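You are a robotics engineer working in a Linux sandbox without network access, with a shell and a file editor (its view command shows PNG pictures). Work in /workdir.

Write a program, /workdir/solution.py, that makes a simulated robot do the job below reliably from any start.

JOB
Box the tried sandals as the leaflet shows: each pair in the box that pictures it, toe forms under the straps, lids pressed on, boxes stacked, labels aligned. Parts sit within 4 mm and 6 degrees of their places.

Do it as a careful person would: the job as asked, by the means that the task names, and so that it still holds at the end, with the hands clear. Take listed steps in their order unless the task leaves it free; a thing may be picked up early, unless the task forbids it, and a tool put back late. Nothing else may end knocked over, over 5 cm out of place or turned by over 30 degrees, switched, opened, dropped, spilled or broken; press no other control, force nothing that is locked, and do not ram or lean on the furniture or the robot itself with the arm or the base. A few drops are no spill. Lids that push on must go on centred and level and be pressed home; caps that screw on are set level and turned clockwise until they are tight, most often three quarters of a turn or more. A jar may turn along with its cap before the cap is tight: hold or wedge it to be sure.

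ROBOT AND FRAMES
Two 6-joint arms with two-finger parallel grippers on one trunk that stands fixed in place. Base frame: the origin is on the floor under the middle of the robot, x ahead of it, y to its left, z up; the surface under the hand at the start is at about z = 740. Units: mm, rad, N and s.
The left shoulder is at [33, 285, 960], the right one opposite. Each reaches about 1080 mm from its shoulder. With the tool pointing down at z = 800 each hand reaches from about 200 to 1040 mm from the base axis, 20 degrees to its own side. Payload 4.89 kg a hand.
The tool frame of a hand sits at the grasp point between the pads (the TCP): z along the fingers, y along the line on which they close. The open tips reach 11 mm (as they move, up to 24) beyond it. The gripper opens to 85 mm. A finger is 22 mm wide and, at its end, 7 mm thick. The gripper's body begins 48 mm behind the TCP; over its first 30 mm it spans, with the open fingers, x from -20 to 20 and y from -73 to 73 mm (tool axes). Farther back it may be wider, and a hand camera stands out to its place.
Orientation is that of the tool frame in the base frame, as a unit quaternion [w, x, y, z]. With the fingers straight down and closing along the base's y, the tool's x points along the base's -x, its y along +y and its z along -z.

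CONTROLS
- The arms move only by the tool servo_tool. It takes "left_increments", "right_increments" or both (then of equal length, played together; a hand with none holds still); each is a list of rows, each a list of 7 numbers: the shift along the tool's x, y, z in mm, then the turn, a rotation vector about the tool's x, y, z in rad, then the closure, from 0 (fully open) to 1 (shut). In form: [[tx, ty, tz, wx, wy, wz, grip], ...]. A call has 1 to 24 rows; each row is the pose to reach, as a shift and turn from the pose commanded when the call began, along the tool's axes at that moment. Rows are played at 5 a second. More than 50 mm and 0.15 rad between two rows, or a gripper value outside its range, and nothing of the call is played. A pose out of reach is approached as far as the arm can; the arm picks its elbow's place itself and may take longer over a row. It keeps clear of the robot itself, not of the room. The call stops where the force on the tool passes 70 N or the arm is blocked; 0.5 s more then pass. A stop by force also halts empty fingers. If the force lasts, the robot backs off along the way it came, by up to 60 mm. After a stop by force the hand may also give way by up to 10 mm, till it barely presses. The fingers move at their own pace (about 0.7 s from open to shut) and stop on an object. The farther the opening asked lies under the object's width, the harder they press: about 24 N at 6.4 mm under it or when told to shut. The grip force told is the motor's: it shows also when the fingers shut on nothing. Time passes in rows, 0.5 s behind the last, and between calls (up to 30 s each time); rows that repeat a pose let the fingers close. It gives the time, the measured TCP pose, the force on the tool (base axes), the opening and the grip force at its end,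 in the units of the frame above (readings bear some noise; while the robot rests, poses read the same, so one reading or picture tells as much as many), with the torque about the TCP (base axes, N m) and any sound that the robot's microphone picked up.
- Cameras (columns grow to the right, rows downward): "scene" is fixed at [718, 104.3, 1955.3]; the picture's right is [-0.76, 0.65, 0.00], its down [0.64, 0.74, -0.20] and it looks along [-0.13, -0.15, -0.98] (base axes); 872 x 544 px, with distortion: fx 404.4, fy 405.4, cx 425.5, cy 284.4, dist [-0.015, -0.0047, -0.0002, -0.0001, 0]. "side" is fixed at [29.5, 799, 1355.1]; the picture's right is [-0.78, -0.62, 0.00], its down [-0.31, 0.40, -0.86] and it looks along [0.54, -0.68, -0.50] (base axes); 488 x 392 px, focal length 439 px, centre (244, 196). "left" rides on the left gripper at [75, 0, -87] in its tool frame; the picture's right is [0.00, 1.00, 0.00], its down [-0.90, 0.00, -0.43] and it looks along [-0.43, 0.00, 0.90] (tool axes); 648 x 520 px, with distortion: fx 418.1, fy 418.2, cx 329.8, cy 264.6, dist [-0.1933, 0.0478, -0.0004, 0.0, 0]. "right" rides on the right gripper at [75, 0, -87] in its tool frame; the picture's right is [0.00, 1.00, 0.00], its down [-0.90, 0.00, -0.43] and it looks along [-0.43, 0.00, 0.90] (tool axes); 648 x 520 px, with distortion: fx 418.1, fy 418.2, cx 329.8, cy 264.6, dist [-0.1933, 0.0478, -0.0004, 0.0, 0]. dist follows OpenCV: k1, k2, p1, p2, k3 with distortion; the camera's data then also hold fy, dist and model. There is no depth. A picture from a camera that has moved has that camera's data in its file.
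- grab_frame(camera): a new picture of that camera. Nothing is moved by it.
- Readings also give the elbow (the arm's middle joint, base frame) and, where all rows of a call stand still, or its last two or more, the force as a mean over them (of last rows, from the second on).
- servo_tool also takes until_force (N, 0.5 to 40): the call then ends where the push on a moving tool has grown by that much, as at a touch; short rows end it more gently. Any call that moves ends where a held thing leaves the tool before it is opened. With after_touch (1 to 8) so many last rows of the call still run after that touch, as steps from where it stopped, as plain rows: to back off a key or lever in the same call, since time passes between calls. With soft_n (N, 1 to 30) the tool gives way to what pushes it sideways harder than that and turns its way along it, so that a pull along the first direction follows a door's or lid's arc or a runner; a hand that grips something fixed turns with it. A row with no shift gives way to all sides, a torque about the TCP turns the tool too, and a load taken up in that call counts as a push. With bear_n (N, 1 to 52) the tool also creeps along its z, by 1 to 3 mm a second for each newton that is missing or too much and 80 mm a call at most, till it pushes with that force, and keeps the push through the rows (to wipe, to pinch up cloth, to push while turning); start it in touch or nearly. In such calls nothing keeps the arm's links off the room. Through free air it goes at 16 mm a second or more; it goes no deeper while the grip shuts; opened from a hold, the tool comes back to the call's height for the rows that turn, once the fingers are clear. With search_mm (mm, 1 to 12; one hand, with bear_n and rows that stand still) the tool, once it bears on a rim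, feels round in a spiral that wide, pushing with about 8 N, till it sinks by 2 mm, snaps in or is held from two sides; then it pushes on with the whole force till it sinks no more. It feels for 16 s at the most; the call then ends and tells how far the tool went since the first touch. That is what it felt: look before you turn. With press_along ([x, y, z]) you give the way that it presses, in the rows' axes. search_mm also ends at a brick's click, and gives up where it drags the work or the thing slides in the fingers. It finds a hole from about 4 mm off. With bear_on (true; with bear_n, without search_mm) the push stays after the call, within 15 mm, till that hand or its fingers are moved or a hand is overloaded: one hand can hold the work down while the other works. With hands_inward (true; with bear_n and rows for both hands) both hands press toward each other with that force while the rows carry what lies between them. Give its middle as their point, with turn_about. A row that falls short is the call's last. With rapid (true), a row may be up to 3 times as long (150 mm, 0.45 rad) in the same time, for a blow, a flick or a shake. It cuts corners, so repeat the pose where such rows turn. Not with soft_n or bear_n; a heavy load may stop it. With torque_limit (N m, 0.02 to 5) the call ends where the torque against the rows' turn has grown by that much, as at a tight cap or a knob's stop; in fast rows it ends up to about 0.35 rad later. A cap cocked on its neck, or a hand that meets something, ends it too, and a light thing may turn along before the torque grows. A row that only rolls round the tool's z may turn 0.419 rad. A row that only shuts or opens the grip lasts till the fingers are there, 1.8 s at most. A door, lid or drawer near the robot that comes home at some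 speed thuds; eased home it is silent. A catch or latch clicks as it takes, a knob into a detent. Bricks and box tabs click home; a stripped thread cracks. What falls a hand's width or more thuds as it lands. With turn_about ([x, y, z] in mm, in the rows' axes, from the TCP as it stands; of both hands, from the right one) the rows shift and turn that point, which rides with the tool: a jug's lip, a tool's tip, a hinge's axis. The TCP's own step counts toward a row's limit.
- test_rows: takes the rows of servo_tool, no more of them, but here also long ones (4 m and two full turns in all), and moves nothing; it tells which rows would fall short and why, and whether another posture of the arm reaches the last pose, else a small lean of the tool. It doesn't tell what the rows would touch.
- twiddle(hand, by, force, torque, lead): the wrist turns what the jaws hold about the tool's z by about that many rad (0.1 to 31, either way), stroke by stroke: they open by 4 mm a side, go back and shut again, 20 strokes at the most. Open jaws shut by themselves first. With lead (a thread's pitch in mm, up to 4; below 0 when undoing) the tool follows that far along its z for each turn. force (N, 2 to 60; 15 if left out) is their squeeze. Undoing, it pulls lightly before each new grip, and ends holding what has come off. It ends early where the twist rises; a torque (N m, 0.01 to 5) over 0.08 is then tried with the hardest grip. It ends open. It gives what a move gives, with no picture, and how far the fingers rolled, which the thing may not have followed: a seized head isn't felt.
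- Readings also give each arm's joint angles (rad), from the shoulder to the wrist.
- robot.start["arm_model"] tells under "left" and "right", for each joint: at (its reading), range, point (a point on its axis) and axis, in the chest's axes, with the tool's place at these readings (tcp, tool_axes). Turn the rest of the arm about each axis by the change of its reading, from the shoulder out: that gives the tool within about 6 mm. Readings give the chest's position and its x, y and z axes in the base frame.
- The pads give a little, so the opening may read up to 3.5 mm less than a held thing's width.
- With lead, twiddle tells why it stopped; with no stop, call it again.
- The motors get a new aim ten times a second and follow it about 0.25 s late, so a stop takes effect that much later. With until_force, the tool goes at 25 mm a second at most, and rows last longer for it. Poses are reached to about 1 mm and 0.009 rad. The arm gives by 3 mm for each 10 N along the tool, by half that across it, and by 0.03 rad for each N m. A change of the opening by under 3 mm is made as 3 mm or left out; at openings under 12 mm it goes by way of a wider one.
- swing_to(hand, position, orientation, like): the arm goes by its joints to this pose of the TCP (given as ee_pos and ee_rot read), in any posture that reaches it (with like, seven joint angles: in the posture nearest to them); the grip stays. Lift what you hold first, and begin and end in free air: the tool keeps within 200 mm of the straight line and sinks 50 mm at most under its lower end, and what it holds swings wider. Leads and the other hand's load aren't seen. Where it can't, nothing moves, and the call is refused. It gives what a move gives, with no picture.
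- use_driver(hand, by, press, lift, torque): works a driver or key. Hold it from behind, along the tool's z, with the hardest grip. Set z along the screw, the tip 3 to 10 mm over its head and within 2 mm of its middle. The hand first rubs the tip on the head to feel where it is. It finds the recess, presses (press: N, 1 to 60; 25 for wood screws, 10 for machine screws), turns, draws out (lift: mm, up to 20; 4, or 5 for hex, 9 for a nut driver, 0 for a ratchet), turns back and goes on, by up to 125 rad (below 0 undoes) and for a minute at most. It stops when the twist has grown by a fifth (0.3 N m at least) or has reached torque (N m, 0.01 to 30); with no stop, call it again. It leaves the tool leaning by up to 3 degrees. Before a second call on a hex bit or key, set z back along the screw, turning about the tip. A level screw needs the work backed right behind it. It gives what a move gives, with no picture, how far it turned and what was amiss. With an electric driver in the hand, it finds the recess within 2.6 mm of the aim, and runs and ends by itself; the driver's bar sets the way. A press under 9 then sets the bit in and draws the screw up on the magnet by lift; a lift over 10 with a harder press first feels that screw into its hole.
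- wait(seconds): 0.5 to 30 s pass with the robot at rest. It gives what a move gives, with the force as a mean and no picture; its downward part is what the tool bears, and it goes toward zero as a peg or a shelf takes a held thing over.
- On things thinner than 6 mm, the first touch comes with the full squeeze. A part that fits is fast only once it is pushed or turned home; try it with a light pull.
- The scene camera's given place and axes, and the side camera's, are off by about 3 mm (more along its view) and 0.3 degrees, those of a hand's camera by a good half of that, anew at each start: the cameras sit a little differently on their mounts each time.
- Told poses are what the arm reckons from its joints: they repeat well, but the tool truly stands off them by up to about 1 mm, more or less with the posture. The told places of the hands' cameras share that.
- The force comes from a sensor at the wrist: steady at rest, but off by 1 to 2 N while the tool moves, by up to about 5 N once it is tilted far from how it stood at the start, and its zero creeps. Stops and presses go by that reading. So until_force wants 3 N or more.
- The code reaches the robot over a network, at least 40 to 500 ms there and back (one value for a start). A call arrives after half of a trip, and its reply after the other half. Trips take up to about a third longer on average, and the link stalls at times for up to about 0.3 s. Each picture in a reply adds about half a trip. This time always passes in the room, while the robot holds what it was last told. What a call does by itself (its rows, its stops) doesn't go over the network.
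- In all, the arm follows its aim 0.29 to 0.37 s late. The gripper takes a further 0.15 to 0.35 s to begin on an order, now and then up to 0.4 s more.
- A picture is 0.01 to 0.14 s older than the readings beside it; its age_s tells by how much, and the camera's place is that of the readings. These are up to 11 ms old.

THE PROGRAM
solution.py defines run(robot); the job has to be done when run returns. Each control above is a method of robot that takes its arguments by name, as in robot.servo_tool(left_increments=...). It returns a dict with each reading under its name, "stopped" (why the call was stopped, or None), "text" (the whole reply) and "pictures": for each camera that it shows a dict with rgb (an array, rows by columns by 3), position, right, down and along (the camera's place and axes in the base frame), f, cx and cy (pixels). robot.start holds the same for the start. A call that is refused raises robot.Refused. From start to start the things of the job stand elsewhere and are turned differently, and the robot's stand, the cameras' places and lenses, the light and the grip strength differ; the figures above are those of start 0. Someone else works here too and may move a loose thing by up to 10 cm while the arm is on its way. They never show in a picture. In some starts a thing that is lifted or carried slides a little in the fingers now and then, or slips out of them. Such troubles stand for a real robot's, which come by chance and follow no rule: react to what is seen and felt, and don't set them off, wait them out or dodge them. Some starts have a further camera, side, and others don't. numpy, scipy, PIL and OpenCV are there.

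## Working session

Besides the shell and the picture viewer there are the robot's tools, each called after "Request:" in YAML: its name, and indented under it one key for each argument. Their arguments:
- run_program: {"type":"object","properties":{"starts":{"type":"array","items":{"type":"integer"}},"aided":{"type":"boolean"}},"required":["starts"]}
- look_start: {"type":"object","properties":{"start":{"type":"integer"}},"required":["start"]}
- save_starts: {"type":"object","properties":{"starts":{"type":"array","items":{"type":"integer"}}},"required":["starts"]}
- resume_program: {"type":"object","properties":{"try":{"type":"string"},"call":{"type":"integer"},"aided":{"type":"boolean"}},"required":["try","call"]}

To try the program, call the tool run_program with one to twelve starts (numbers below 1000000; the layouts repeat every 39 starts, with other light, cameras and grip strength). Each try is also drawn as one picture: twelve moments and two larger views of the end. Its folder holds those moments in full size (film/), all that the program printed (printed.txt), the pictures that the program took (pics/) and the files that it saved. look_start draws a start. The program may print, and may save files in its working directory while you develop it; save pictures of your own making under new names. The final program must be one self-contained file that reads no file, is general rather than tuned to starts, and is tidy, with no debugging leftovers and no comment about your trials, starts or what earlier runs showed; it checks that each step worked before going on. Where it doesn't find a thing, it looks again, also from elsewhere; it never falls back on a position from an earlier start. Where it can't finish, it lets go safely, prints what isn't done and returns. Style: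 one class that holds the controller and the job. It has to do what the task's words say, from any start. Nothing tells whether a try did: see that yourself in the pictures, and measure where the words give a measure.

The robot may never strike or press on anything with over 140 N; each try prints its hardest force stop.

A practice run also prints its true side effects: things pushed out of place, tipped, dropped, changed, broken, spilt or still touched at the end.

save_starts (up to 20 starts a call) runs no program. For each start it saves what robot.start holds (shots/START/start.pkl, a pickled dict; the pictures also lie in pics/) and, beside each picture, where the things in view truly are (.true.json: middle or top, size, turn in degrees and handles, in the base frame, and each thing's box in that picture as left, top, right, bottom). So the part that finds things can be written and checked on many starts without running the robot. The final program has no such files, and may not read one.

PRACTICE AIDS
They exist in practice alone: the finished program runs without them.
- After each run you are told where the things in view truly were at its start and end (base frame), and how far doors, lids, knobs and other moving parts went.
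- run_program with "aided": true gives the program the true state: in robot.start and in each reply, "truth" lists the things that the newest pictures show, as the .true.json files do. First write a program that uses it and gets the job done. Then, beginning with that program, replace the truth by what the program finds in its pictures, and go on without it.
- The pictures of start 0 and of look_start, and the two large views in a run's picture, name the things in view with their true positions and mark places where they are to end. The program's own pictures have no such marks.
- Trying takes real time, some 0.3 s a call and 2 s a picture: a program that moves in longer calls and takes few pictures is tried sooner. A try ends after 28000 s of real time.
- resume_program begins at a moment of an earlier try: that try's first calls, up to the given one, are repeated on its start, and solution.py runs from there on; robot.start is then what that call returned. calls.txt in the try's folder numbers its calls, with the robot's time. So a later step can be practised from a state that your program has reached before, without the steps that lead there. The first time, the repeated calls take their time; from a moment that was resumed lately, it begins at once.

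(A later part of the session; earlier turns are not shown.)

```bash
cd /workdir; wc -l sol.py; sed -n 1,420p sol.py
```

```text
1035 sol.py
"""Boxes two pairs of sandals with their toe forms, closes the boxes and stacks them.

A pose is (x, y, z, yaw, pitch, roll) in mm and degrees, of the middle of a thing's underside.
A box's x points away from its label, a sandal's toward its toe, a lid's and a toe form's along their length.
"""
import re
from contextlib import suppress
from types import SimpleNamespace

import cv2
import numpy as np
from scipy.interpolate import CubicSpline
from scipy.spatial.transform import Rotation

HANDS = ('left', 'right')
SIDE = {'left': 1, 'right': -1}
DOWN = np.diag([-1.0, 1.0, -1.0])
CAMERA = np.array([75.0, 0.0, -87.0])

BOARD = 749.0
BOX_FLOOR, BOX_HEIGHT, LID_SEAT, LID_HEIGHT = 4.0, 96.0, 70.0, 28.0
FORM_START, FORM_HOME, FORM_OUTWARD = -58.0, 23.5, 1.6
FORM_REAR, PUSH_LEAD = 35.0, 42.7
SANDAL_BERTH = 6.0
LEAN = 10.0

# How far a fit may stray from its guess, in each part of the pose.
FREE = (15, 15, 12, 10, 10, 10)
LEVEL = (15, 15, 0.01, 10, 0.01, 0.01)


def vec(*values):
    return np.array(values, float)


def unit(vector):
    return vector / np.linalg.norm(vector)


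def turn(yaw=0.0, pitch=0.0, roll=0.0):
    return Rotation.from_euler('ZYX', [yaw, pitch, roll], degrees=True).as_matrix()


def frame(point, axes):
    return np.append(point, Rotation.from_matrix(axes).as_euler('ZYX', degrees=True))


def world(pose, points):
    return np.asarray(points, float) @ turn(*pose[3:]).T + pose[:3]


def compose(parent, pose):
    return frame(world(parent, pose[:3]), turn(*parent[3:]) @ turn(*pose[3:]))


def relative(parent, pose):
    axes = turn(*parent[3:]).T
    return frame(axes @ (pose[:3] - parent[:3]), axes @ turn(*pose[3:]))


def facing(shape, pose, yaw):
    """The pose, turned by half where the shape looks the same that way and its x then lies nearer to the yaw."""
    flip = shape.period == 180 and abs(wrap(pose[3] - yaw)) > 90
    return compose(pose, vec(0, 0, 0, 180 * flip, 0, 0))


def tilt(pose):
    return np.degrees(np.arccos(min(turn(*pose[3:])[2, 2], 1)))


def best_of(fits):
    return max(fits, key=lambda fit: fit[1])


def apart(first, second):
    return np.linalg.norm(first[:2] - second[:2])


def wrap(angle, period=360.0):
    return (angle + period / 2) % period - period / 2


def ramp(values, low, high):
    return np.clip((values - low) / (high - low), 0, 1)


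def rectangle(length, width, z):
    return vec((1, 1, 1), (-1, 1, 1), (-1, -1, 1), (1, -1, 1)) * (length / 2, width / 2, z)


def oval(length, width, z):
    angles = np.linspace(0, 2 * np.pi, 48, endpoint=False)
    circle = np.column_stack([np.cos(angles), np.sin(angles), 0 * angles])
    return np.sign(circle) * np.abs(circle) ** 0.6 * (length / 2, width / 2, 0) + (0, 0, z)


def footbed(x):
    return np.interp(x, (-55, 20), (15.4, 11.7))


def on_footbed(x, y, yaw):
    """The pose of a toe form in its sandal's frame."""
    heel, toe = footbed(x - 25), footbed(x + 25)
    return vec(x, y, (heel + toe) / 2 + 0.4, yaw, np.degrees((heel - toe) / 50), 0)


def tip_length(opening):
    return np.sqrt(57.5 ** 2 - (opening / 2 - 5.5) ** 2) - 33


# Shares from 0 to 1, by log(red / green), log(blue / green) and log(green), all taken against the boxes' grey.
COLOURS = {
    'navy': lambda u, v, g: (np.maximum(ramp(v, 0.05, 0.12), ramp(-g, 0.9, 1.3) * ramp(v, -0.16, -0.08))
                             * ramp(u, -0.4, -0.25) * ramp(-u, -0.25, -0.15)),
    'grey': lambda u, v, g: ramp(-np.abs(u / 2 - v - 0.03), -0.2, -0.14) * ramp(g, -1.5, -1.1),
    'beige': lambda u, v, g: ramp(u / 2 - v, 0.03, 0.06) * ramp(v - u / 2, -0.24, -0.16) * ramp(g, -1.1, -0.7),
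    'sole': lambda u, v, g: ramp(u, 0.22, 0.32) * ramp(-v - u, -0.1, 0.05),
    'coral': lambda u, v, g: ramp(u, 0.35, 0.5) * ramp(u + v, 0.1, 0.3),
    'teal': lambda u, v, g: ramp(-u, 0.2, 0.35),
}


def colour(name, tone):
    return COLOURS[name](*np.moveaxis(tone, -1, 0))


def sandal_shape(strap, foot):
    """The shape of the left (foot 1) or right (foot -1) sandal of a pair, built round its stitch line."""
    knots = vec((-110.9, 6.0), (-83.5, 20.2), (-66.8, 21.5), (-14.9, 26.7), (2.4, 29.2), (36.6, 32.8), (69.6, 29.3),
                (85.0, 23.2), (110.9, -12.5), (94.3, -26.9), (52.9, -31.9), (44.9, -32.0), (29.0, -27.3),
                (-23.1, -16.0), (-49.5, -19.3), (-83.1, -19.7), (-91.1, -19.2), (-110.3, -7.5), (-110.9, 6.0))
    run = np.append(0, np.cumsum(np.linalg.norm(np.diff(knots, axis=0), axis=1)))
    spline = CubicSpline(run, knots * (1 if strap == 'coral' else 230 / 239), bc_type='periodic')
    marks = np.linspace(0, run[-1], 120, endpoint=False)

    def outline(margin):
        x, y = (spline(marks) + margin * spline(marks, 1)[:, ::-1] * (-1, 1)).T
        return np.column_stack([x, y * foot, footbed(x)])

    if strap == 'coral':
        crown, grasp = rectangle(56, 40, 45) + (35, 0, 0), vec(35.5, 0, 49, 90 + 4 * foot, 0, 0)
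        soft, width = 70.3, 62.8
    else:
        crown, grasp = oval(22, 22, 47) + (32, 0, 0), vec(31, 3 * foot, 49, 90 - 1.2 * foot, 0, 0)
        soft, width = 43.2, 38.4
    return SimpleNamespace(
        name=f"{strap} {'left' if foot > 0 else 'right'} sandal", foot=foot, period=360, proof=0.42,
        rough=('footbed', outline(4.5)), fine=('stitch', outline(0)), grasp=grasp, width=width, squeeze=width - 8, opening=85,
        soft=soft, play=(1, 6, 4, 3, 1.5, 5), least_slide=0.7, swings=(0, -7, -14, -21, -28, 7), sag=35,
        layers=[('sole', 0.4, outline(-1), 0), ('sole', -0.3, outline(13), 2), (strap, 0.3, crown, 0)])


def variant(shape, **changes):
    return SimpleNamespace(**{**vars(shape), **changes})


def squashed(shape, width):
    """The shape as it looks in the fingers, which shorten a soft thing."""
    if not shape.soft:
        return shape
    middle, scale = vec(shape.grasp[0], 0, 0), vec(width / shape.soft, 1, 1)
    rough, fine = ((cue, middle + (points - middle) * scale) for cue, points in (shape.rough, shape.fine))
    return variant(shape, rough=rough, fine=fine)


def plain_shape(name, cue, rings, **more):
    outline = (cue, np.vstack(rings))
    return SimpleNamespace(name=name, period=180, rough=outline, fine=outline, **more)


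# A shape's layers are (colour, weight, outline, stroke or 0 to fill); proof is the share of its outline a fit must find.
BOX = plain_shape('box', 'lining', [rectangle(295.4, 169.2, 82)], proof=0.6,
                  grasp=vec(0, -86, 70, 0, 0, 0), width=3, squeeze=0, opening=26, soft=None, play=(6, 3, 6, 2, 5, 5), least_slide=2.5, swings=(0,), sag=20,
                  layers=[('navy', 0.3, rectangle(298, 172, 96), 1), ('grey', 0.5, rectangle(268, 146, 96), 3),
                          ('grey', -0.2, rectangle(298, 172, 96), 1)])
WALLS = plain_shape('box', 'outside', [rectangle(300, 174, 0), rectangle(300, 174, BOX_HEIGHT)])
LID = plain_shape('lid', 'outside', [rectangle(306.4, 180.4, 0), rectangle(306.4, 180.4, LID_HEIGHT)], proof=0.65,
                  layers=[('navy', 0.3, rectangle(296, 170, 28), 0), ('navy', 0.4, rectangle(296, 170, 28), 2),
                          ('navy', -0.3, rectangle(326, 200, 28), 2)])
CLOSED = variant(LID, name='closed box', proof=0.45)
FORM = plain_shape('toe form', 'form',
                   [oval(70 - inset, 41.3 - inset, z) for inset, z in ((0, 2.5), (0, 7), (4.5, 14), (7.5, 17), (15, 18))],
                   proof=0.6, grasp=vec(0, 0, 17.5, 90, 0, 0), width=68.3, squeeze=64, opening=83, soft=69, play=(0.3, 6, 3, 1, 0.5, 1), least_slide=2.5, swings=(0,), sag=0,
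                   layers=[('beige', 0.55, oval(60, 31, 13), 0), ('beige', -0.45, oval(86, 57, 13), 2)])
TUCKED_FORM = plain_shape('toe form', 'shaded', [FORM.fine[1]])


class Packer:
    """Controls the robot and does the job."""

    def __init__(self, robot):
        self.robot = robot
        self.state = robot.start
        self.aim = {hand: self.tool(hand) for hand in HANDS}
        self.opening = {hand: 85.3 for hand in HANDS}
        self.mount = {hand: np.zeros(6) for hand in HANDS}
        self.white = {hand: vec(0.04, -0.07, 5.0) for hand in HANDS}
        self.ceiling = BOARD + BOX_HEIGHT + 2
        self.coral = self.lagoon = None
        self.overview = []
        self.settled = []
        self.base = {}
        self.load = None
        self.lid_route = []
        self.lid_fast = False

    # Arms

    def tool(self, hand):
        w, x, y, z = self.state[hand + '_ee_rot']
        return vec(*self.state[hand + '_ee_pos']), Rotation.from_quat([x, y, z, w]).as_matrix()

    def force(self, hand):
        return vec(*self.state[hand + '_force'])

    @staticmethod
    def heading(hand, point):
        """The tool's yaw at which the wrist is in the middle of its range."""
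        x, y = point[0] - 60, point[1] - 420 * SIDE[hand]
        return np.degrees(np.arctan2(y, x) + SIDE[hand] * np.arcsin(133 / max(np.hypot(x, y), 140)))

    def reachable(self, hand, point, axes=DOWN):
        """The point, drawn toward the arm's base as far as the reach demands."""
        point = vec(*point)
        while True:
            x, y, z = point - 242 * axes[:, 2] - (60, 420 * SIDE[hand], 960)
            if np.hypot(np.sqrt(max(x * x + y * y - 133 ** 2, 100 ** 2)) - 100, z) < 800:
                return point
            point -= turn(self.heading(hand, point)) @ vec(4, 0, 0)

    def line(self, hand, start, goal, step=40.0, count=1):
        """Tool poses from start to goal, turning the way round that the wrist allows."""
        ends = [frame(point, axes @ DOWN) for point, axes in (start, goal)]
        for end in ends:
            end[3] = self.heading(hand, end) + wrap(end[3] - self.heading(hand, end))
        change = ends[1] - ends[0]
        count = int(np.ceil(max(count, np.linalg.norm(change[:3]) / step, np.linalg.norm(change[3:]) / 7.5)))
        poses = [ends[0] + change * k / count for k in range(1, count + 1)]
        return [(pose[:3], turn(*pose[3:]) @ DOWN) for pose in poses]

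    def row(self, hand, shift, rotation):
        axes = self.aim[hand][1]
        closure = np.clip(1 - self.opening[hand] / 85.3, 0, 1)
        return [float(value) for value in (*axes.T @ shift, *axes.T @ rotation, closure)]

    def servo(self, rows, **options):
        try:
            self.state = self.robot.servo_tool(**{hand + '_increments': rows[hand] for hand in rows}, **options)
        except self.robot.Refused as refusal:
            raise RuntimeError(f'a move was refused: {refusal}') from refusal
        for sound in re.findall(r'\b(snap|pop)\b', self.state['text']):
            self.lid_fast = sound == 'snap'
        for hand in rows:
            point, axes = self.tool(hand)
            force = self.force(hand)
            self.aim[hand] = point - vec(0.15, 0.15, 0.3) * force * (np.abs(force) > 3), axes
        if self.state['stopped'] and 'until_force' not in options:
            raise RuntimeError(self.state['stopped'])

    def play(self, paths, **options):
        """Follows a path with each hand named; tells whether a touch ended it early."""
        length = max(map(len, paths.values()))
        size = int(np.ceil(length / np.ceil(length / 24)))
        for first in range(0, length, size):
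            parts = {hand: path[first:first + size] for hand, path in paths.items()}
            self.servo({hand: [self.row(hand, point - self.aim[hand][0],
                                        Rotation.from_matrix(axes @ self.aim[hand][1].T).as_rotvec())
                               for point, axes in part] for hand, part in parts.items()}, **options)
            if self.state['stopped']:
                return True
        return False

    def move(self, goals, step=40.0, **options):
        count = max(len(self.line(hand, self.aim[hand], goal, step)) for hand, goal in goals.items())
        paths = {hand: self.line(hand, self.aim[hand], goal, step, count) for hand, goal in goals.items()}
        return self.play({hand: path + path[-1:] for hand, path in paths.items()}, **options)

    def travel(self, goals, hanging=25.0):
        """Goes up, across and down, so that what hangs under the tool passes over everything."""
        def lifted(hand, point, axes):
            height = self.ceiling + hanging + 18
            return (self.reachable(hand, (*point[:2], height), axes) if point[2] < height else point), axes

        routes = {hand: [self.aim[hand], lifted(hand, *self.aim[hand]), lifted(hand, *goal), goal] for hand, goal in goals.items()}
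        step = 30.0 if self.load else 45.0
        paths = {hand: [] for hand in goals}
        for leg in range(3):
            count = max(len(self.line(hand, *route[leg:leg + 2], step)) for hand, route in routes.items())
            for hand, route in routes.items():
                paths[hand] += self.line(hand, *route[leg:leg + 2], step, count)
        self.play({hand: path + path[-1:] * 3 for hand, path in paths.items()})

    def set_opening(self, hands, opening):
        for hand in hands:
            self.opening[hand] = opening
        self.play({hand: [self.aim[hand]] * 3 for hand in hands})

    def park(self, *hands):
        goals = {hand: (vec(330, 560 * SIDE[hand], 1080), DOWN) for hand in hands}
        goals = {hand: goal for hand, goal in goals.items() if np.linalg.norm(self.aim[hand][0] - goal[0]) > 10}
        if goals:
            self.travel(goals)

    # Pictures

    def picture(self, hand):
        """A hand camera's picture as logarithmic tones, with the fingers blanked out."""
        shot = self.robot.grab_frame(camera=hand)['pictures'][hand]
        left, _, right = np.linalg.svd(vec(shot['right'], shot['down'], shot['along']))
        red, green, blue = np.log(cv2.GaussianBlur(shot['rgb'].astype(np.float32), (0, 0), 0.7) + 4).transpose(2, 0, 1)
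        view = SimpleNamespace(hand=hand, origin=vec(*shot['position']), axes=left @ right,
                               focal=vec(shot['f'], shot.get('fy', shot['f'])), centre=vec(shot['cx'], shot['cy']),
                               lens=shot.get('dist', [0] * 5), tone=np.dstack([red - green, blue - green, green]))
        point, axes = self.tool(hand)
        gap, tip = self.state[hand + '_width'] / 2, tip_length(self.state[hand + '_width'])
        pad = (gap - 2, tip + 2), (gap + 9, tip + 2), (gap - 2, tip - 42), (gap + 14, tip - 42)
        link = (gap - 2, tip - 40), (gap + 22, tip - 40), (66, -66), (gap / 2, -66)
        hidden = np.zeros(green.shape, np.uint8)
        for side in (1, -1):
            for half, section in ((12, pad), (14, link)):
                corners = vec(*[(x, side * y, z) for x in (-half, half) for y, z in section])
                pixels = np.clip(self.project(view, point + corners @ axes.T), -3000, 3000)
                cv2.fillConvexPoly(hidden, cv2.convexHull(pixels.astype(np.int32)), 1)
        view.tone[hidden > 0] = np.nan
        return view

    def look_from(self, hand, camera, yaw):
        self.park(*(other for other in HANDS if other != hand))
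        axes = turn(yaw) @ DOWN
        point = camera - axes @ CAMERA
        point[2] = max(point[2], self.ceiling + 43)
        self.travel({hand: (self.reachable(hand, point), axes)})
        return self.picture(hand)

    def look_at(self, hand, point, distance, yaw):
        distance = max(distance, self.ceiling + 130 - point[2])
        return self.look_from(hand, point[:3] + turn(yaw) @ vec(-0.22, 0, 1) * distance, yaw)

    def rays(self, view, points):
        local = world(self.mount[view.hand], (points - view.origin) @ view.axes.T)
        return local[..., :2] / np.maximum(local[..., 2:], 1)

    def project(self, view, points):
        rays = self.rays(view, points)
        k1, k2, p1, p2, k3 = view.lens
        square = np.minimum((rays ** 2).sum(-1, keepdims=True), 2.0)
        bent = rays * (1 + square * (k1 + square * (k2 + square * k3)) + 2 * rays @ vec([p2], [p1])) + square * (p2, p1)
        return bent * view.focal + view.centre

    def sample(self, view, pixels):
        maps = pixels.reshape(len(pixels), -1, 2).astype(np.float32)
        tone = cv2.remap(view.tone, maps, None, cv2.INTER_LINEAR, borderValue=(np.nan,) * 3)
        return tone.reshape(*pixels.shape[:-1], 3) - self.white[view.hand]

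    def patch(self, view, pose, half_length, half_width, z):
        """The tones that a picture shows on a level rectangle in a thing's frame."""
        x, y = np.meshgrid(np.arange(-half_length, half_length, 4), np.arange(-half_width, half_width, 4))
        return self.sample(view, self.project(view, world(pose, np.dstack([x, y, 0 * x + z]))))

    @staticmethod
    def evidence(cue, tone):
        """Strength of a cue along profiles that run outward across an outline; 1 is just enough."""
        def at(shift):
            return tone[:, 4 + shift:tone.shape[1] - 4 + shift]

        lighter = (np.exp(at(1)[..., 2]) - np.exp(at(-1)[..., 2])) / 0.06
        if cue == 'outside':
            warmer = np.maximum((at(1) - at(-1)) @ vec(0.5, -1, 0) / 0.12, 0) ** 0.3
            return np.maximum(lighter, warmer) * colour('navy', at(-2)) * (1 - colour('navy', at(3)))
        if cue == 'lining':
            return -lighter * colour('navy', at(2)) * (1 - colour('navy', at(-3)))
        if cue == 'stitch':
            inner, middle, outer = (np.exp(at(shift) @ vec(0, 1, 1)) for shift in (-2, 0, 2))
            return (2 * middle / (inner + outer) - 1) / 0.06 * colour('sole', at(-4)) * colour('sole', (at(3) + at(4)) / 2)
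        uncovered = 1 - np.maximum(colour('coral', at(4)), colour('teal', at(4)))
        if cue == 'footbed':
            return (at(-1) - at(1))[..., 0] / 0.05 * colour('sole', at(-3)) * (1 - colour('sole', at(4))) * uncovered
        if cue == 'shaded':
            bare = 1 - np.maximum.reduce([colour(name, at(-4)) for name in ('sole', 'coral', 'teal')])
            return (at(-1) - at(1)) @ vec(0, 1, 1) / 0.1 * bare * uncovered
        step = (at(1) + at(2) - at(-1) - at(-2)) @ vec(0.25, -0.5, 0)
        warmth = at(-4) @ vec(0.5, -1, 0)
        inside = ramp(warmth, 0.03, 0.06) * np.where(step > 0, ramp(-warmth, -0.32, -0.25), ramp(-warmth, -0.2, -0.15))
        return np.abs(step) / 0.035 * inside * (1 - colour('beige', at(4))) * uncovered

    def trace(self, view, cue, corners, pose, reach):
        """Points of an outline that a picture shows, their normals and pixels there, and how many were in view."""
        rays = self.rays(view, world(pose, corners)).astype(np.float32)
        order = cv2.convexHull(rays, returnPoints=False)[:, 0] if cue in ('outside', 'form', 'shaded') else np.arange(len(rays))
        sense = np.sign(cv2.contourArea(rays[order], oriented=True))
        order = np.append(order, order[0])
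        run = np.append(0, np.cumsum(np.linalg.norm(np.diff(rays[order], axis=0), axis=1)))
        marks = np.linspace(0, run[-1], int(np.clip(run[-1] / 0.012, 50, 900)), endpoint=False)
        points, ahead = (np.column_stack([np.interp(marks + lead, run, axis) for axis in corners[order].T]) for lead in (0, 0.001))
        pixels = self.project(view, world(pose, points))
        along = self.project(view, world(pose, ahead)) - pixels
        along /= np.linalg.norm(along, axis=1, keepdims=True) + 1e-9
        normals = along[:, ::-1] * (sense, -sense)
        offsets = np.arange(-reach - 5, reach + 6)
        grid = (pixels[:, None, None] + offsets[:, None, None] * normals[:, None, None]
                + np.arange(-3, 4)[:, None] * along[:, None, None])
        strength = self.evidence(cue, self.sample(view, grid).mean(2))
        in_view = np.isfinite(strength[:, reach + 1]).sum()
        strength = np.nan_to_num(strength)
        inner = strength[:, 1:-1]
        peaks = np.where((inner > 1) & (inner >= strength[:, :-2]) & (inner >= strength[:, 2:]), inner, 0)
        best = 1 + np.argmax(np.sqrt(peaks) / (1 + (offsets[5:-5] / reach) ** 2), axis=1)
        before, peak, after = (strength[np.arange(len(best)), best + k] for k in (-1, 0, 1))
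        shift = best - reach - 1 + (after - before) / np.maximum(4 * peak - 2 * before - 2 * after, 1e-6)
        found = peaks.any(1)
        return points[found], normals[found], (pixels + shift[:, None] * normals)[found], in_view

    def fit(self, shape, guess, views, slack, calibrate=False):
        """The pose that lays a shape's outline on the pictures, and the least share of it that one of them bears out."""
        hand = views[0].hand
        start = np.append(np.zeros(6), self.mount[hand] if calibrate else [])
        stiffness = np.diag(1 / vec(*slack, 2, 2, 2, 0.25, 0.25, 0.25)[:len(start)] ** 2)

        def errors(values):
            if calibrate:
```

```bash
cd /workdir; sed -n 420,740p sol.py
```

```text
            if calibrate:
                self.mount[hand] = values[6:]
            pose = compose(guess, values[:6])
            return [((self.project(view, world(pose, points)) - seen) * normals).sum(1)
                    for view, points, normals, seen, _ in matches]

        values = start
        for reach in (20, 14, 9, 6, 4, 3, 3):
            outline = shape.rough if reach > 10 else shape.fine
            matches = [(view, *self.trace(view, *outline, compose(guess, values[:6]), reach)) for view in views]
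            for scale in (reach / 3, reach / 6):
                error, *nudged = (np.concatenate(errors(values + 0.01 * nudge)) for nudge in np.eye(len(values) + 1)[:, 1:])
                slopes = (np.array(nudged) - error) / 0.01
                weighted = slopes * 0.25 / (1 + (error / scale) ** 2)
                values = values - np.linalg.solve(weighted @ slopes.T + stiffness, weighted @ error + stiffness @ (values - start))
        shares = [np.sum(np.abs(error) < 1.2) / max(match[-1], 30) for error, match in zip(errors(values), matches)]
        return compose(guess, values[:6]), min(shares)

    def measure(self, shape, guess, views, floor, rigour=1.0):
        """The pose of a thing near a guess, made exact where it lies level on the floor given; None if it isn't there."""
        free, free_proof = self.fit(shape, guess, views, FREE)
        pose, proof = best_of(self.fit(shape, vec(*start[:2], floor, start[3], 0, 0), views, LEVEL) for start in (guess, free))
        doubt = 0.6 if shape is FORM and floor > BOARD + 10 else 0.85 if shape in (FORM, CLOSED) else 1
        if (tilt(free) > 2 or abs(free[2] - floor) > 3.5) and proof < doubt * free_proof:
            pose = free
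        return pose if max(proof, free_proof) > rigour * shape.proof else None

    def search(self, shape, views, centre, radius):
        """Level poses round a centre, at its height, where the pictures show a shape's colours; the best first."""
        cell = 3.0
        span = np.arange(-radius - 165, radius + 166, cell)
        ground = np.stack([*np.meshgrid(centre[0] + span, centre[1] + span), np.full((len(span),) * 2, centre[2])], -1)
        charts = []
        for name, _, corners, _ in shape.layers:
            points = ground + (0, 0, corners[:, 2].mean())
            total, weights = 0, 1e-4
            for view in views:
                share = colour(name, self.sample(view, self.project(view, points)))
                steep = ((view.origin[2] - points[..., 2]) / np.linalg.norm(view.origin - points, axis=-1)) ** 8
                total, weights = total + np.nan_to_num(2 * share - 1) * steep, weights + np.isfinite(share) * steep
            charts.append((total / weights).astype(np.float32))
        best, best_yaw = np.full(ground.shape[:2], -1.0), np.zeros(ground.shape[:2])
        for yaw in range(0, shape.period, 10 if shape is FORM else 5):
            score = 0
            for chart, (_, weight, corners, stroke) in zip(charts, shape.layers):
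                half = int(np.linalg.norm(corners[:, :2], axis=1).max() / cell) + 3
                stencil = np.zeros((2 * half + 1,) * 2, np.float32)
                drawn = [np.round(((corners @ turn(yaw).T)[:, :2] / cell + half) * 16).astype(np.int32)]
                if stroke:
                    cv2.polylines(stencil, drawn, True, 1, stroke, shift=4)
                else:
                    cv2.fillPoly(stencil, drawn, 1, shift=4)
                score = score + weight * cv2.filter2D(chart, -1, stencil / stencil.sum(), borderType=cv2.BORDER_CONSTANT)
            best_yaw[score > best] = yaw
            best = np.maximum(best, score)
        best[np.abs(ground - centre[:3]).max(-1) > radius] = -1
        poses, enough = [], max(0.4, 0.7 * best.max() if shape is not BOX else 0)
        while len(poses) < 6 and best.max() > enough:
            spot = np.unravel_index(best.argmax(), best.shape)
            poses.append(vec(*ground[spot], best_yaw[spot], 0, 0))
            best[np.linalg.norm(ground - ground[spot], axis=-1) < 0.9 * np.ptp(shape.fine[1][:, 1])] = -1
        return poses

    # Finding things

    def survey(self):
        self.overview = []
        for x, pitch in ((330, 0), (560, 0), (760, -6)):
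            self.travel({hand: (vec(x, 250 * SIDE[hand], 1110), turn(0, pitch) @ DOWN) for hand in HANDS})
            self.overview += [self.picture(hand) for hand in HANDS]

    @staticmethod
    def nearer_hand(pose):
        return 'left' if pose[1] > 0 else 'right'

    def grasp_for(self, hand, shape, pose):
        """The tool's pose in a thing's frame, the other way round where the wrist demands it."""
        grasp = shape.grasp.copy()
        if shape is BOX:
            grasp[1] *= np.sign(-SIDE[hand] * np.cos(np.radians(pose[3])))
        tool = compose(pose, grasp)
        if abs(wrap(tool[3] - self.heading(hand, tool))) > (165 if shape.period == 360 else 90):
            grasp[3] += 180
        return grasp

    def inspect(self, hand, shape, guess):
        """Looks at a thing from close by, and follows it if it lies elsewhere; gives its pose, or None, and the picture."""
        for _ in range(3):
            if shape in (BOX, LID, CLOSED):
                yaw = guess[3] + 90 + 180 * round((self.heading(hand, guess) - guess[3] - 90) / 180)
                view = self.look_at(hand, world(guess, (0, 0, BOX_HEIGHT if shape is BOX else LID_HEIGHT)), 275, yaw)
            else:
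                view = self.look_at(hand, guess, 250, guess[3] + self.grasp_for(hand, shape, guess)[3])
            pose = self.measure(shape, guess, [view], guess[2])
            if pose is None:
                poses = (self.measure(shape, start, [view], guess[2]) for start in self.search(shape, [view], guess, 130))
                pose = next((pose for pose in poses if pose is not None and not self.is_settled(shape, pose)), None)
            if pose is None:
                break
            moved, guess = apart(pose, guess), facing(shape, pose, guess[3])
            if moved < 20:
                return guess, view
        return None, view

    def is_settled(self, shape, pose):
        return any(kind is shape and apart(pose, place) < 35 for kind, place in self.settled)

    def forget(self, shape, pose):
        """Blanks a thing out of the overview."""
        for view in self.overview:
            pixels = np.clip(self.project(view, world(pose, shape.rough[1])), -3000, 3000)
            cv2.fillConvexPoly(view.tone, cv2.convexHull(pixels.astype(np.int32)), (np.nan,) * 3)

    def candidates(self, shape, guess, near, radius):
        """Places to look for a thing: where it should be, where the overview shows one, and so again after a new survey."""
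        if guess is not None:
            yield guess
        for fresh in (False, True):
            if fresh:
                self.survey()
            for level in (BOARD, self.ceiling - BOX_HEIGHT - 2, self.ceiling - 20)[:1 + 2 * fresh]:
                poses = self.search(shape, self.overview, vec(*near[:2], level), radius)
                yield from sorted((pose for pose in poses if not self.is_settled(shape, pose)), key=lambda pose: apart(pose, near))

    def find(self, shape, guess, near, hand=None, radius=700):
        """Gives the hand that saw a thing, its pose and the picture."""
        for place in self.candidates(shape, guess, near, radius):
            looker = hand if hand and apart(place, near) < 150 else self.nearer_hand(place)
            pose, view = self.inspect(looker, shape, place)
            if pose is not None:
                self.forget(shape, pose)
                return looker, facing(shape, pose, (near if guess is None else guess)[3]), view
        raise LookupError(f'no {shape.name} was found')

    def refresh(self, hand, thing):
        """Measures a box or a boxed sandal anew with this hand's camera."""
        thing.pose = self.find(thing.shape, thing.pose, thing.pose, hand, 130)[1]
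        return thing.pose

    def read_label(self, box):
        """Turns a box's frame to have the label at its back; tells how much more coral than teal the label shows."""
        hand = self.nearer_hand(box.pose)
        face = np.stack(np.meshgrid([-150], np.arange(-55, 56), np.arange(15, 70)), -1)[:, 0]
        for half_turn in (0, 180):
            pose = box.pose + (0, 0, 0, half_turn, 0, 0)
            camera = world(pose, (-235, 0, 260)) + (0, 70 * SIDE[hand], 0)
            view = self.look_from(hand, camera, pose[3])
            tone = self.sample(view, self.project(view, world(pose, face)))
            if np.nanmean(colour('navy', tone)) < 0.5:
                box.pose = pose
                return np.nanmean(colour('coral', tone) - colour('teal', tone))
        raise LookupError('no label was found on a box')

    def calibrate(self, hand, box):
        """Learns the camera's colour cast and how it sits on the hand, from views of the empty box."""
        views = []
        box.pose = vec(*box.pose[:2], BOARD, box.pose[3], 0, 0)
        for distance, yaw in ((280, 90), (330, 0), (280, -90), (190, -90)):
            views.append(self.look_at(hand, world(box.pose, (0, 0, BOX_HEIGHT)), distance, box.pose[3] + yaw))
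            box.pose, proof = self.fit(BOX, box.pose, views, LEVEL)
        self.white[hand] += np.nanmedian(self.patch(views[0], box.pose, 100, 50, BOX_FLOOR), (0, 1))
        box.pose, proof = self.fit(BOX, box.pose, views, LEVEL, calibrate=True)
        if proof < 0.6:
            raise RuntimeError('the views of the box do not agree')

    def find_boxes(self):
        self.survey()
        boxes = []
        for guess in self.search(BOX, self.overview, vec(600, 0, BOARD), 620)[:2]:
            guess[3] = wrap(guess[3], 180)
            boxes.append(SimpleNamespace(shape=BOX, pose=guess))
            self.refresh(self.nearer_hand(guess), boxes[-1])
        if len(boxes) < 2:
            raise LookupError('two boxes were not found')
        self.lagoon, self.coral = sorted(boxes, key=self.read_label)
        for hand in HANDS:
            self.calibrate(hand, self.coral)

    # Handling with one hand

    @staticmethod
    def tool_at(pose, rise=0.0):
        return pose[:3] + (0, 0, rise), turn(*pose[3:]) @ DOWN

    def held_pose(self, hand, grasp):
        point, axes = self.tool(hand)
        return compose(frame(point, axes @ DOWN), relative(grasp, np.zeros(6)))

    def holding(self):
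        width = self.state[self.load.hand + '_width']
        return abs(width - self.load.shape.width) < 7 and width > self.opening[self.load.hand] + 1.2

    def pick(self, hand, shape, pose, view, home):
        """Takes a thing after a last look from just above it; home is where to put it back if it can't be placed."""
        self.opening[hand] = shape.opening
        grasp = self.grasp_for(hand, shape, pose)
        above = compose(pose, grasp)
        self.travel({hand: self.tool_at(vec(*above[:4], 0, 0), 55)})
        pose = self.measure(shape, pose, [view, self.picture(hand)], pose[2], 0.5)
        if pose is None:
            raise RuntimeError(f'the {shape.name} has moved')
        tool = compose(pose, grasp)
        self.move({hand: self.tool_at(compose(tool, vec(0, 0, 45, 0, 0, 0)))})
        self.move({hand: self.tool_at(tool)}, step=5, until_force=6)
        if np.linalg.norm(self.tool(hand)[0] - tool[:3]) > 4:
            raise RuntimeError(f'something is in the way to the {shape.name}')
        self.set_opening([hand], shape.squeeze)
        point, axes = self.tool(hand)
        self.load = SimpleNamespace(hand=hand, shape=shape, home=home, bias=np.zeros(6), hanging=grasp[2] + 8 + shape.sag,
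                                    grasp=relative(pose, frame(point, axes @ DOWN)))
        if shape in (FORM, BOX):
            self.load.bias = self.load_offset()
        else:
            self.check_load()

    def load_offset(self):
        """How far off its expected pose the held thing appears in a picture; nought for a form or box that can't be made out."""
        load = self.load
        if not self.holding():
            raise RuntimeError(f'the {load.shape.name} is not in the fingers')
        view = self.picture(load.hand)
        shape = squashed(load.shape, self.state[load.hand + '_width'])
        expected = compose(self.held_pose(load.hand, load.grasp), load.bias)
        pivot = shape.grasp * (1, 1, 1, 0, 0, 0)
        starts = (compose(compose(expected, pivot + (0, 0, 0, 0, pitch, 0)), -pivot) for pitch in shape.swings)
        pose, proof = best_of(self.fit(shape, start, [view], shape.play) for start in starts)
        if proof < 0.3 and load.shape not in (FORM, BOX):
            raise RuntimeError(f'the {shape.name} is not seen in the fingers')
        return relative(expected, pose) * (proof > shape.proof)

    def check_load(self):
        """Makes up for a slide of the held thing in the fingers."""
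        slide = self.load_offset()
        if max(np.linalg.norm(slide[:3]), np.linalg.norm(slide[3:])) > self.load.shape.least_slide:
            self.load.grasp = relative(slide, self.load.grasp)

    def set_down(self, goal):
        """Carries the held thing to a goal, correcting for how it sits at each stage, and lets go of it there."""
        def over(rise, aside=0.0):
            return {hand: self.tool_at(compose(compose(goal, vec(0, aside, 0, 0, 0, 0)), load.grasp), rise)}

        load, hand = self.load, self.load.hand
        if load.shape is FORM and abs(wrap(load.grasp[3] - 90)) > 90:
            goal = compose(goal, vec(0, 0, 0, 180, 0, 0))
        hover, berth = self.ceiling + 22 - goal[2], 0 if load.shape in (FORM, BOX) else -SANDAL_BERTH
        self.travel(over(hover, berth), load.hanging)
        for _ in range(3):
            self.check_load()
            self.move(over(hover, berth))
            if not self.move(over(9, berth), step=5, until_force=5):
                break
            if load.shape is BOX:
                load.grasp[2] = self.tool(hand)[0][2] - goal[2]
                break
            point, axes = self.aim[hand]
            self.move({hand: (point + (0, 0, goal[2] + hover - self.held_pose(hand, load.grasp)[2]), axes)})
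        else:
            raise RuntimeError(f'something is in the way of the {load.shape.name}')
        self.check_load()
        self.move(over(5), step=3, until_force=6)
        self.move(over(-0.3), step=2, until_force=5)
        self.release()

    def release(self):
        load, self.load = self.load, None
        self.set_opening([load.hand], min(load.shape.width + 18, load.shape.opening))
        point, axes = self.aim[load.hand]
        self.move({load.hand: (point - 30 * axes[:, 2], axes)}, step=10)

    def put_back(self):
        """Returns what is still held to where it came from; tells where the thing was last held."""
        load, hand = self.load, self.load.hand
        tool = compose(load.home, load.grasp)
        if self.holding():
            try:
                self.travel({hand: self.tool_at(tool, 25 + load.shape.sag)}, load.hanging)
                self.move({hand: self.tool_at(tool)}, step=4, until_force=5)
            except RuntimeError:
                if self.holding() and self.tool(hand)[0][2] > tool[2] + 30:
                    raise
        last = self.held_pose(hand, load.grasp)
        self.release()
        return last

    def recover(self):
        """Empties the hands and lifts them clear; tells where a thing that they had was last held."""
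        last = self.return_lid() if self.lid_route else self.put_back() if self.load else None
        goals = {hand: ((*point[:2], max(point[2], self.ceiling + 45)), axes) for hand, (point, axes) in self.aim.items()}
        self.move({hand: (self.reachable(hand, *goal), goal[1]) for hand, goal in goals.items()})
        return last

    def install(self, shape, target, near, limits, guess=None):
        """Brings a thing to the goal that target(hand) measures, and takes it again until it is seen to lie there."""
        hand, home, allowance = None, None, np.zeros(6)
        for attempt in range(8):
            try:
                hand, pose, view = self.find(shape, guess, near, hand)
                guess, goal = pose, target(hand)
                error = relative(goal, pose)
                error[3] = wrap(error[3], 180 if shape is FORM else 360)
                miss = np.linalg.norm(error[[0, 1, 3]] / limits)
                if miss < 1 + attempt / 7 and abs(error[2]) < 3 and tilt(error) < 5:
                    return hand, pose
                allowance -= error * (0.5, 0.5, 0, 0.5, 0, 0) * (miss < 2.5)
                if home is None or apart(pose, goal) > 150:
                    home = pose
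                self.pick(hand, shape, pose, view, home)
                self.set_down(compose(goal, allowance))
                guess = goal
            except RuntimeError:
                lost = self.recover()
                if lost is not None:
                    guess = vec(*lost[:2], near[2] if apart(lost, near) < 90 else BOARD, lost[3], 0, 0)
        raise RuntimeError(f'the {shape.name} could not be put in its place')

    # Toe forms

    def form_in_sandal(self, hand, sandal, guess):
        """Looks under the straps from the heel; gives the form's pose in the sandal's frame, or None."""
        self.opening[hand] = 85.3
        for camera in ((-115, 0, 200), (-95, 0, 215)):
```

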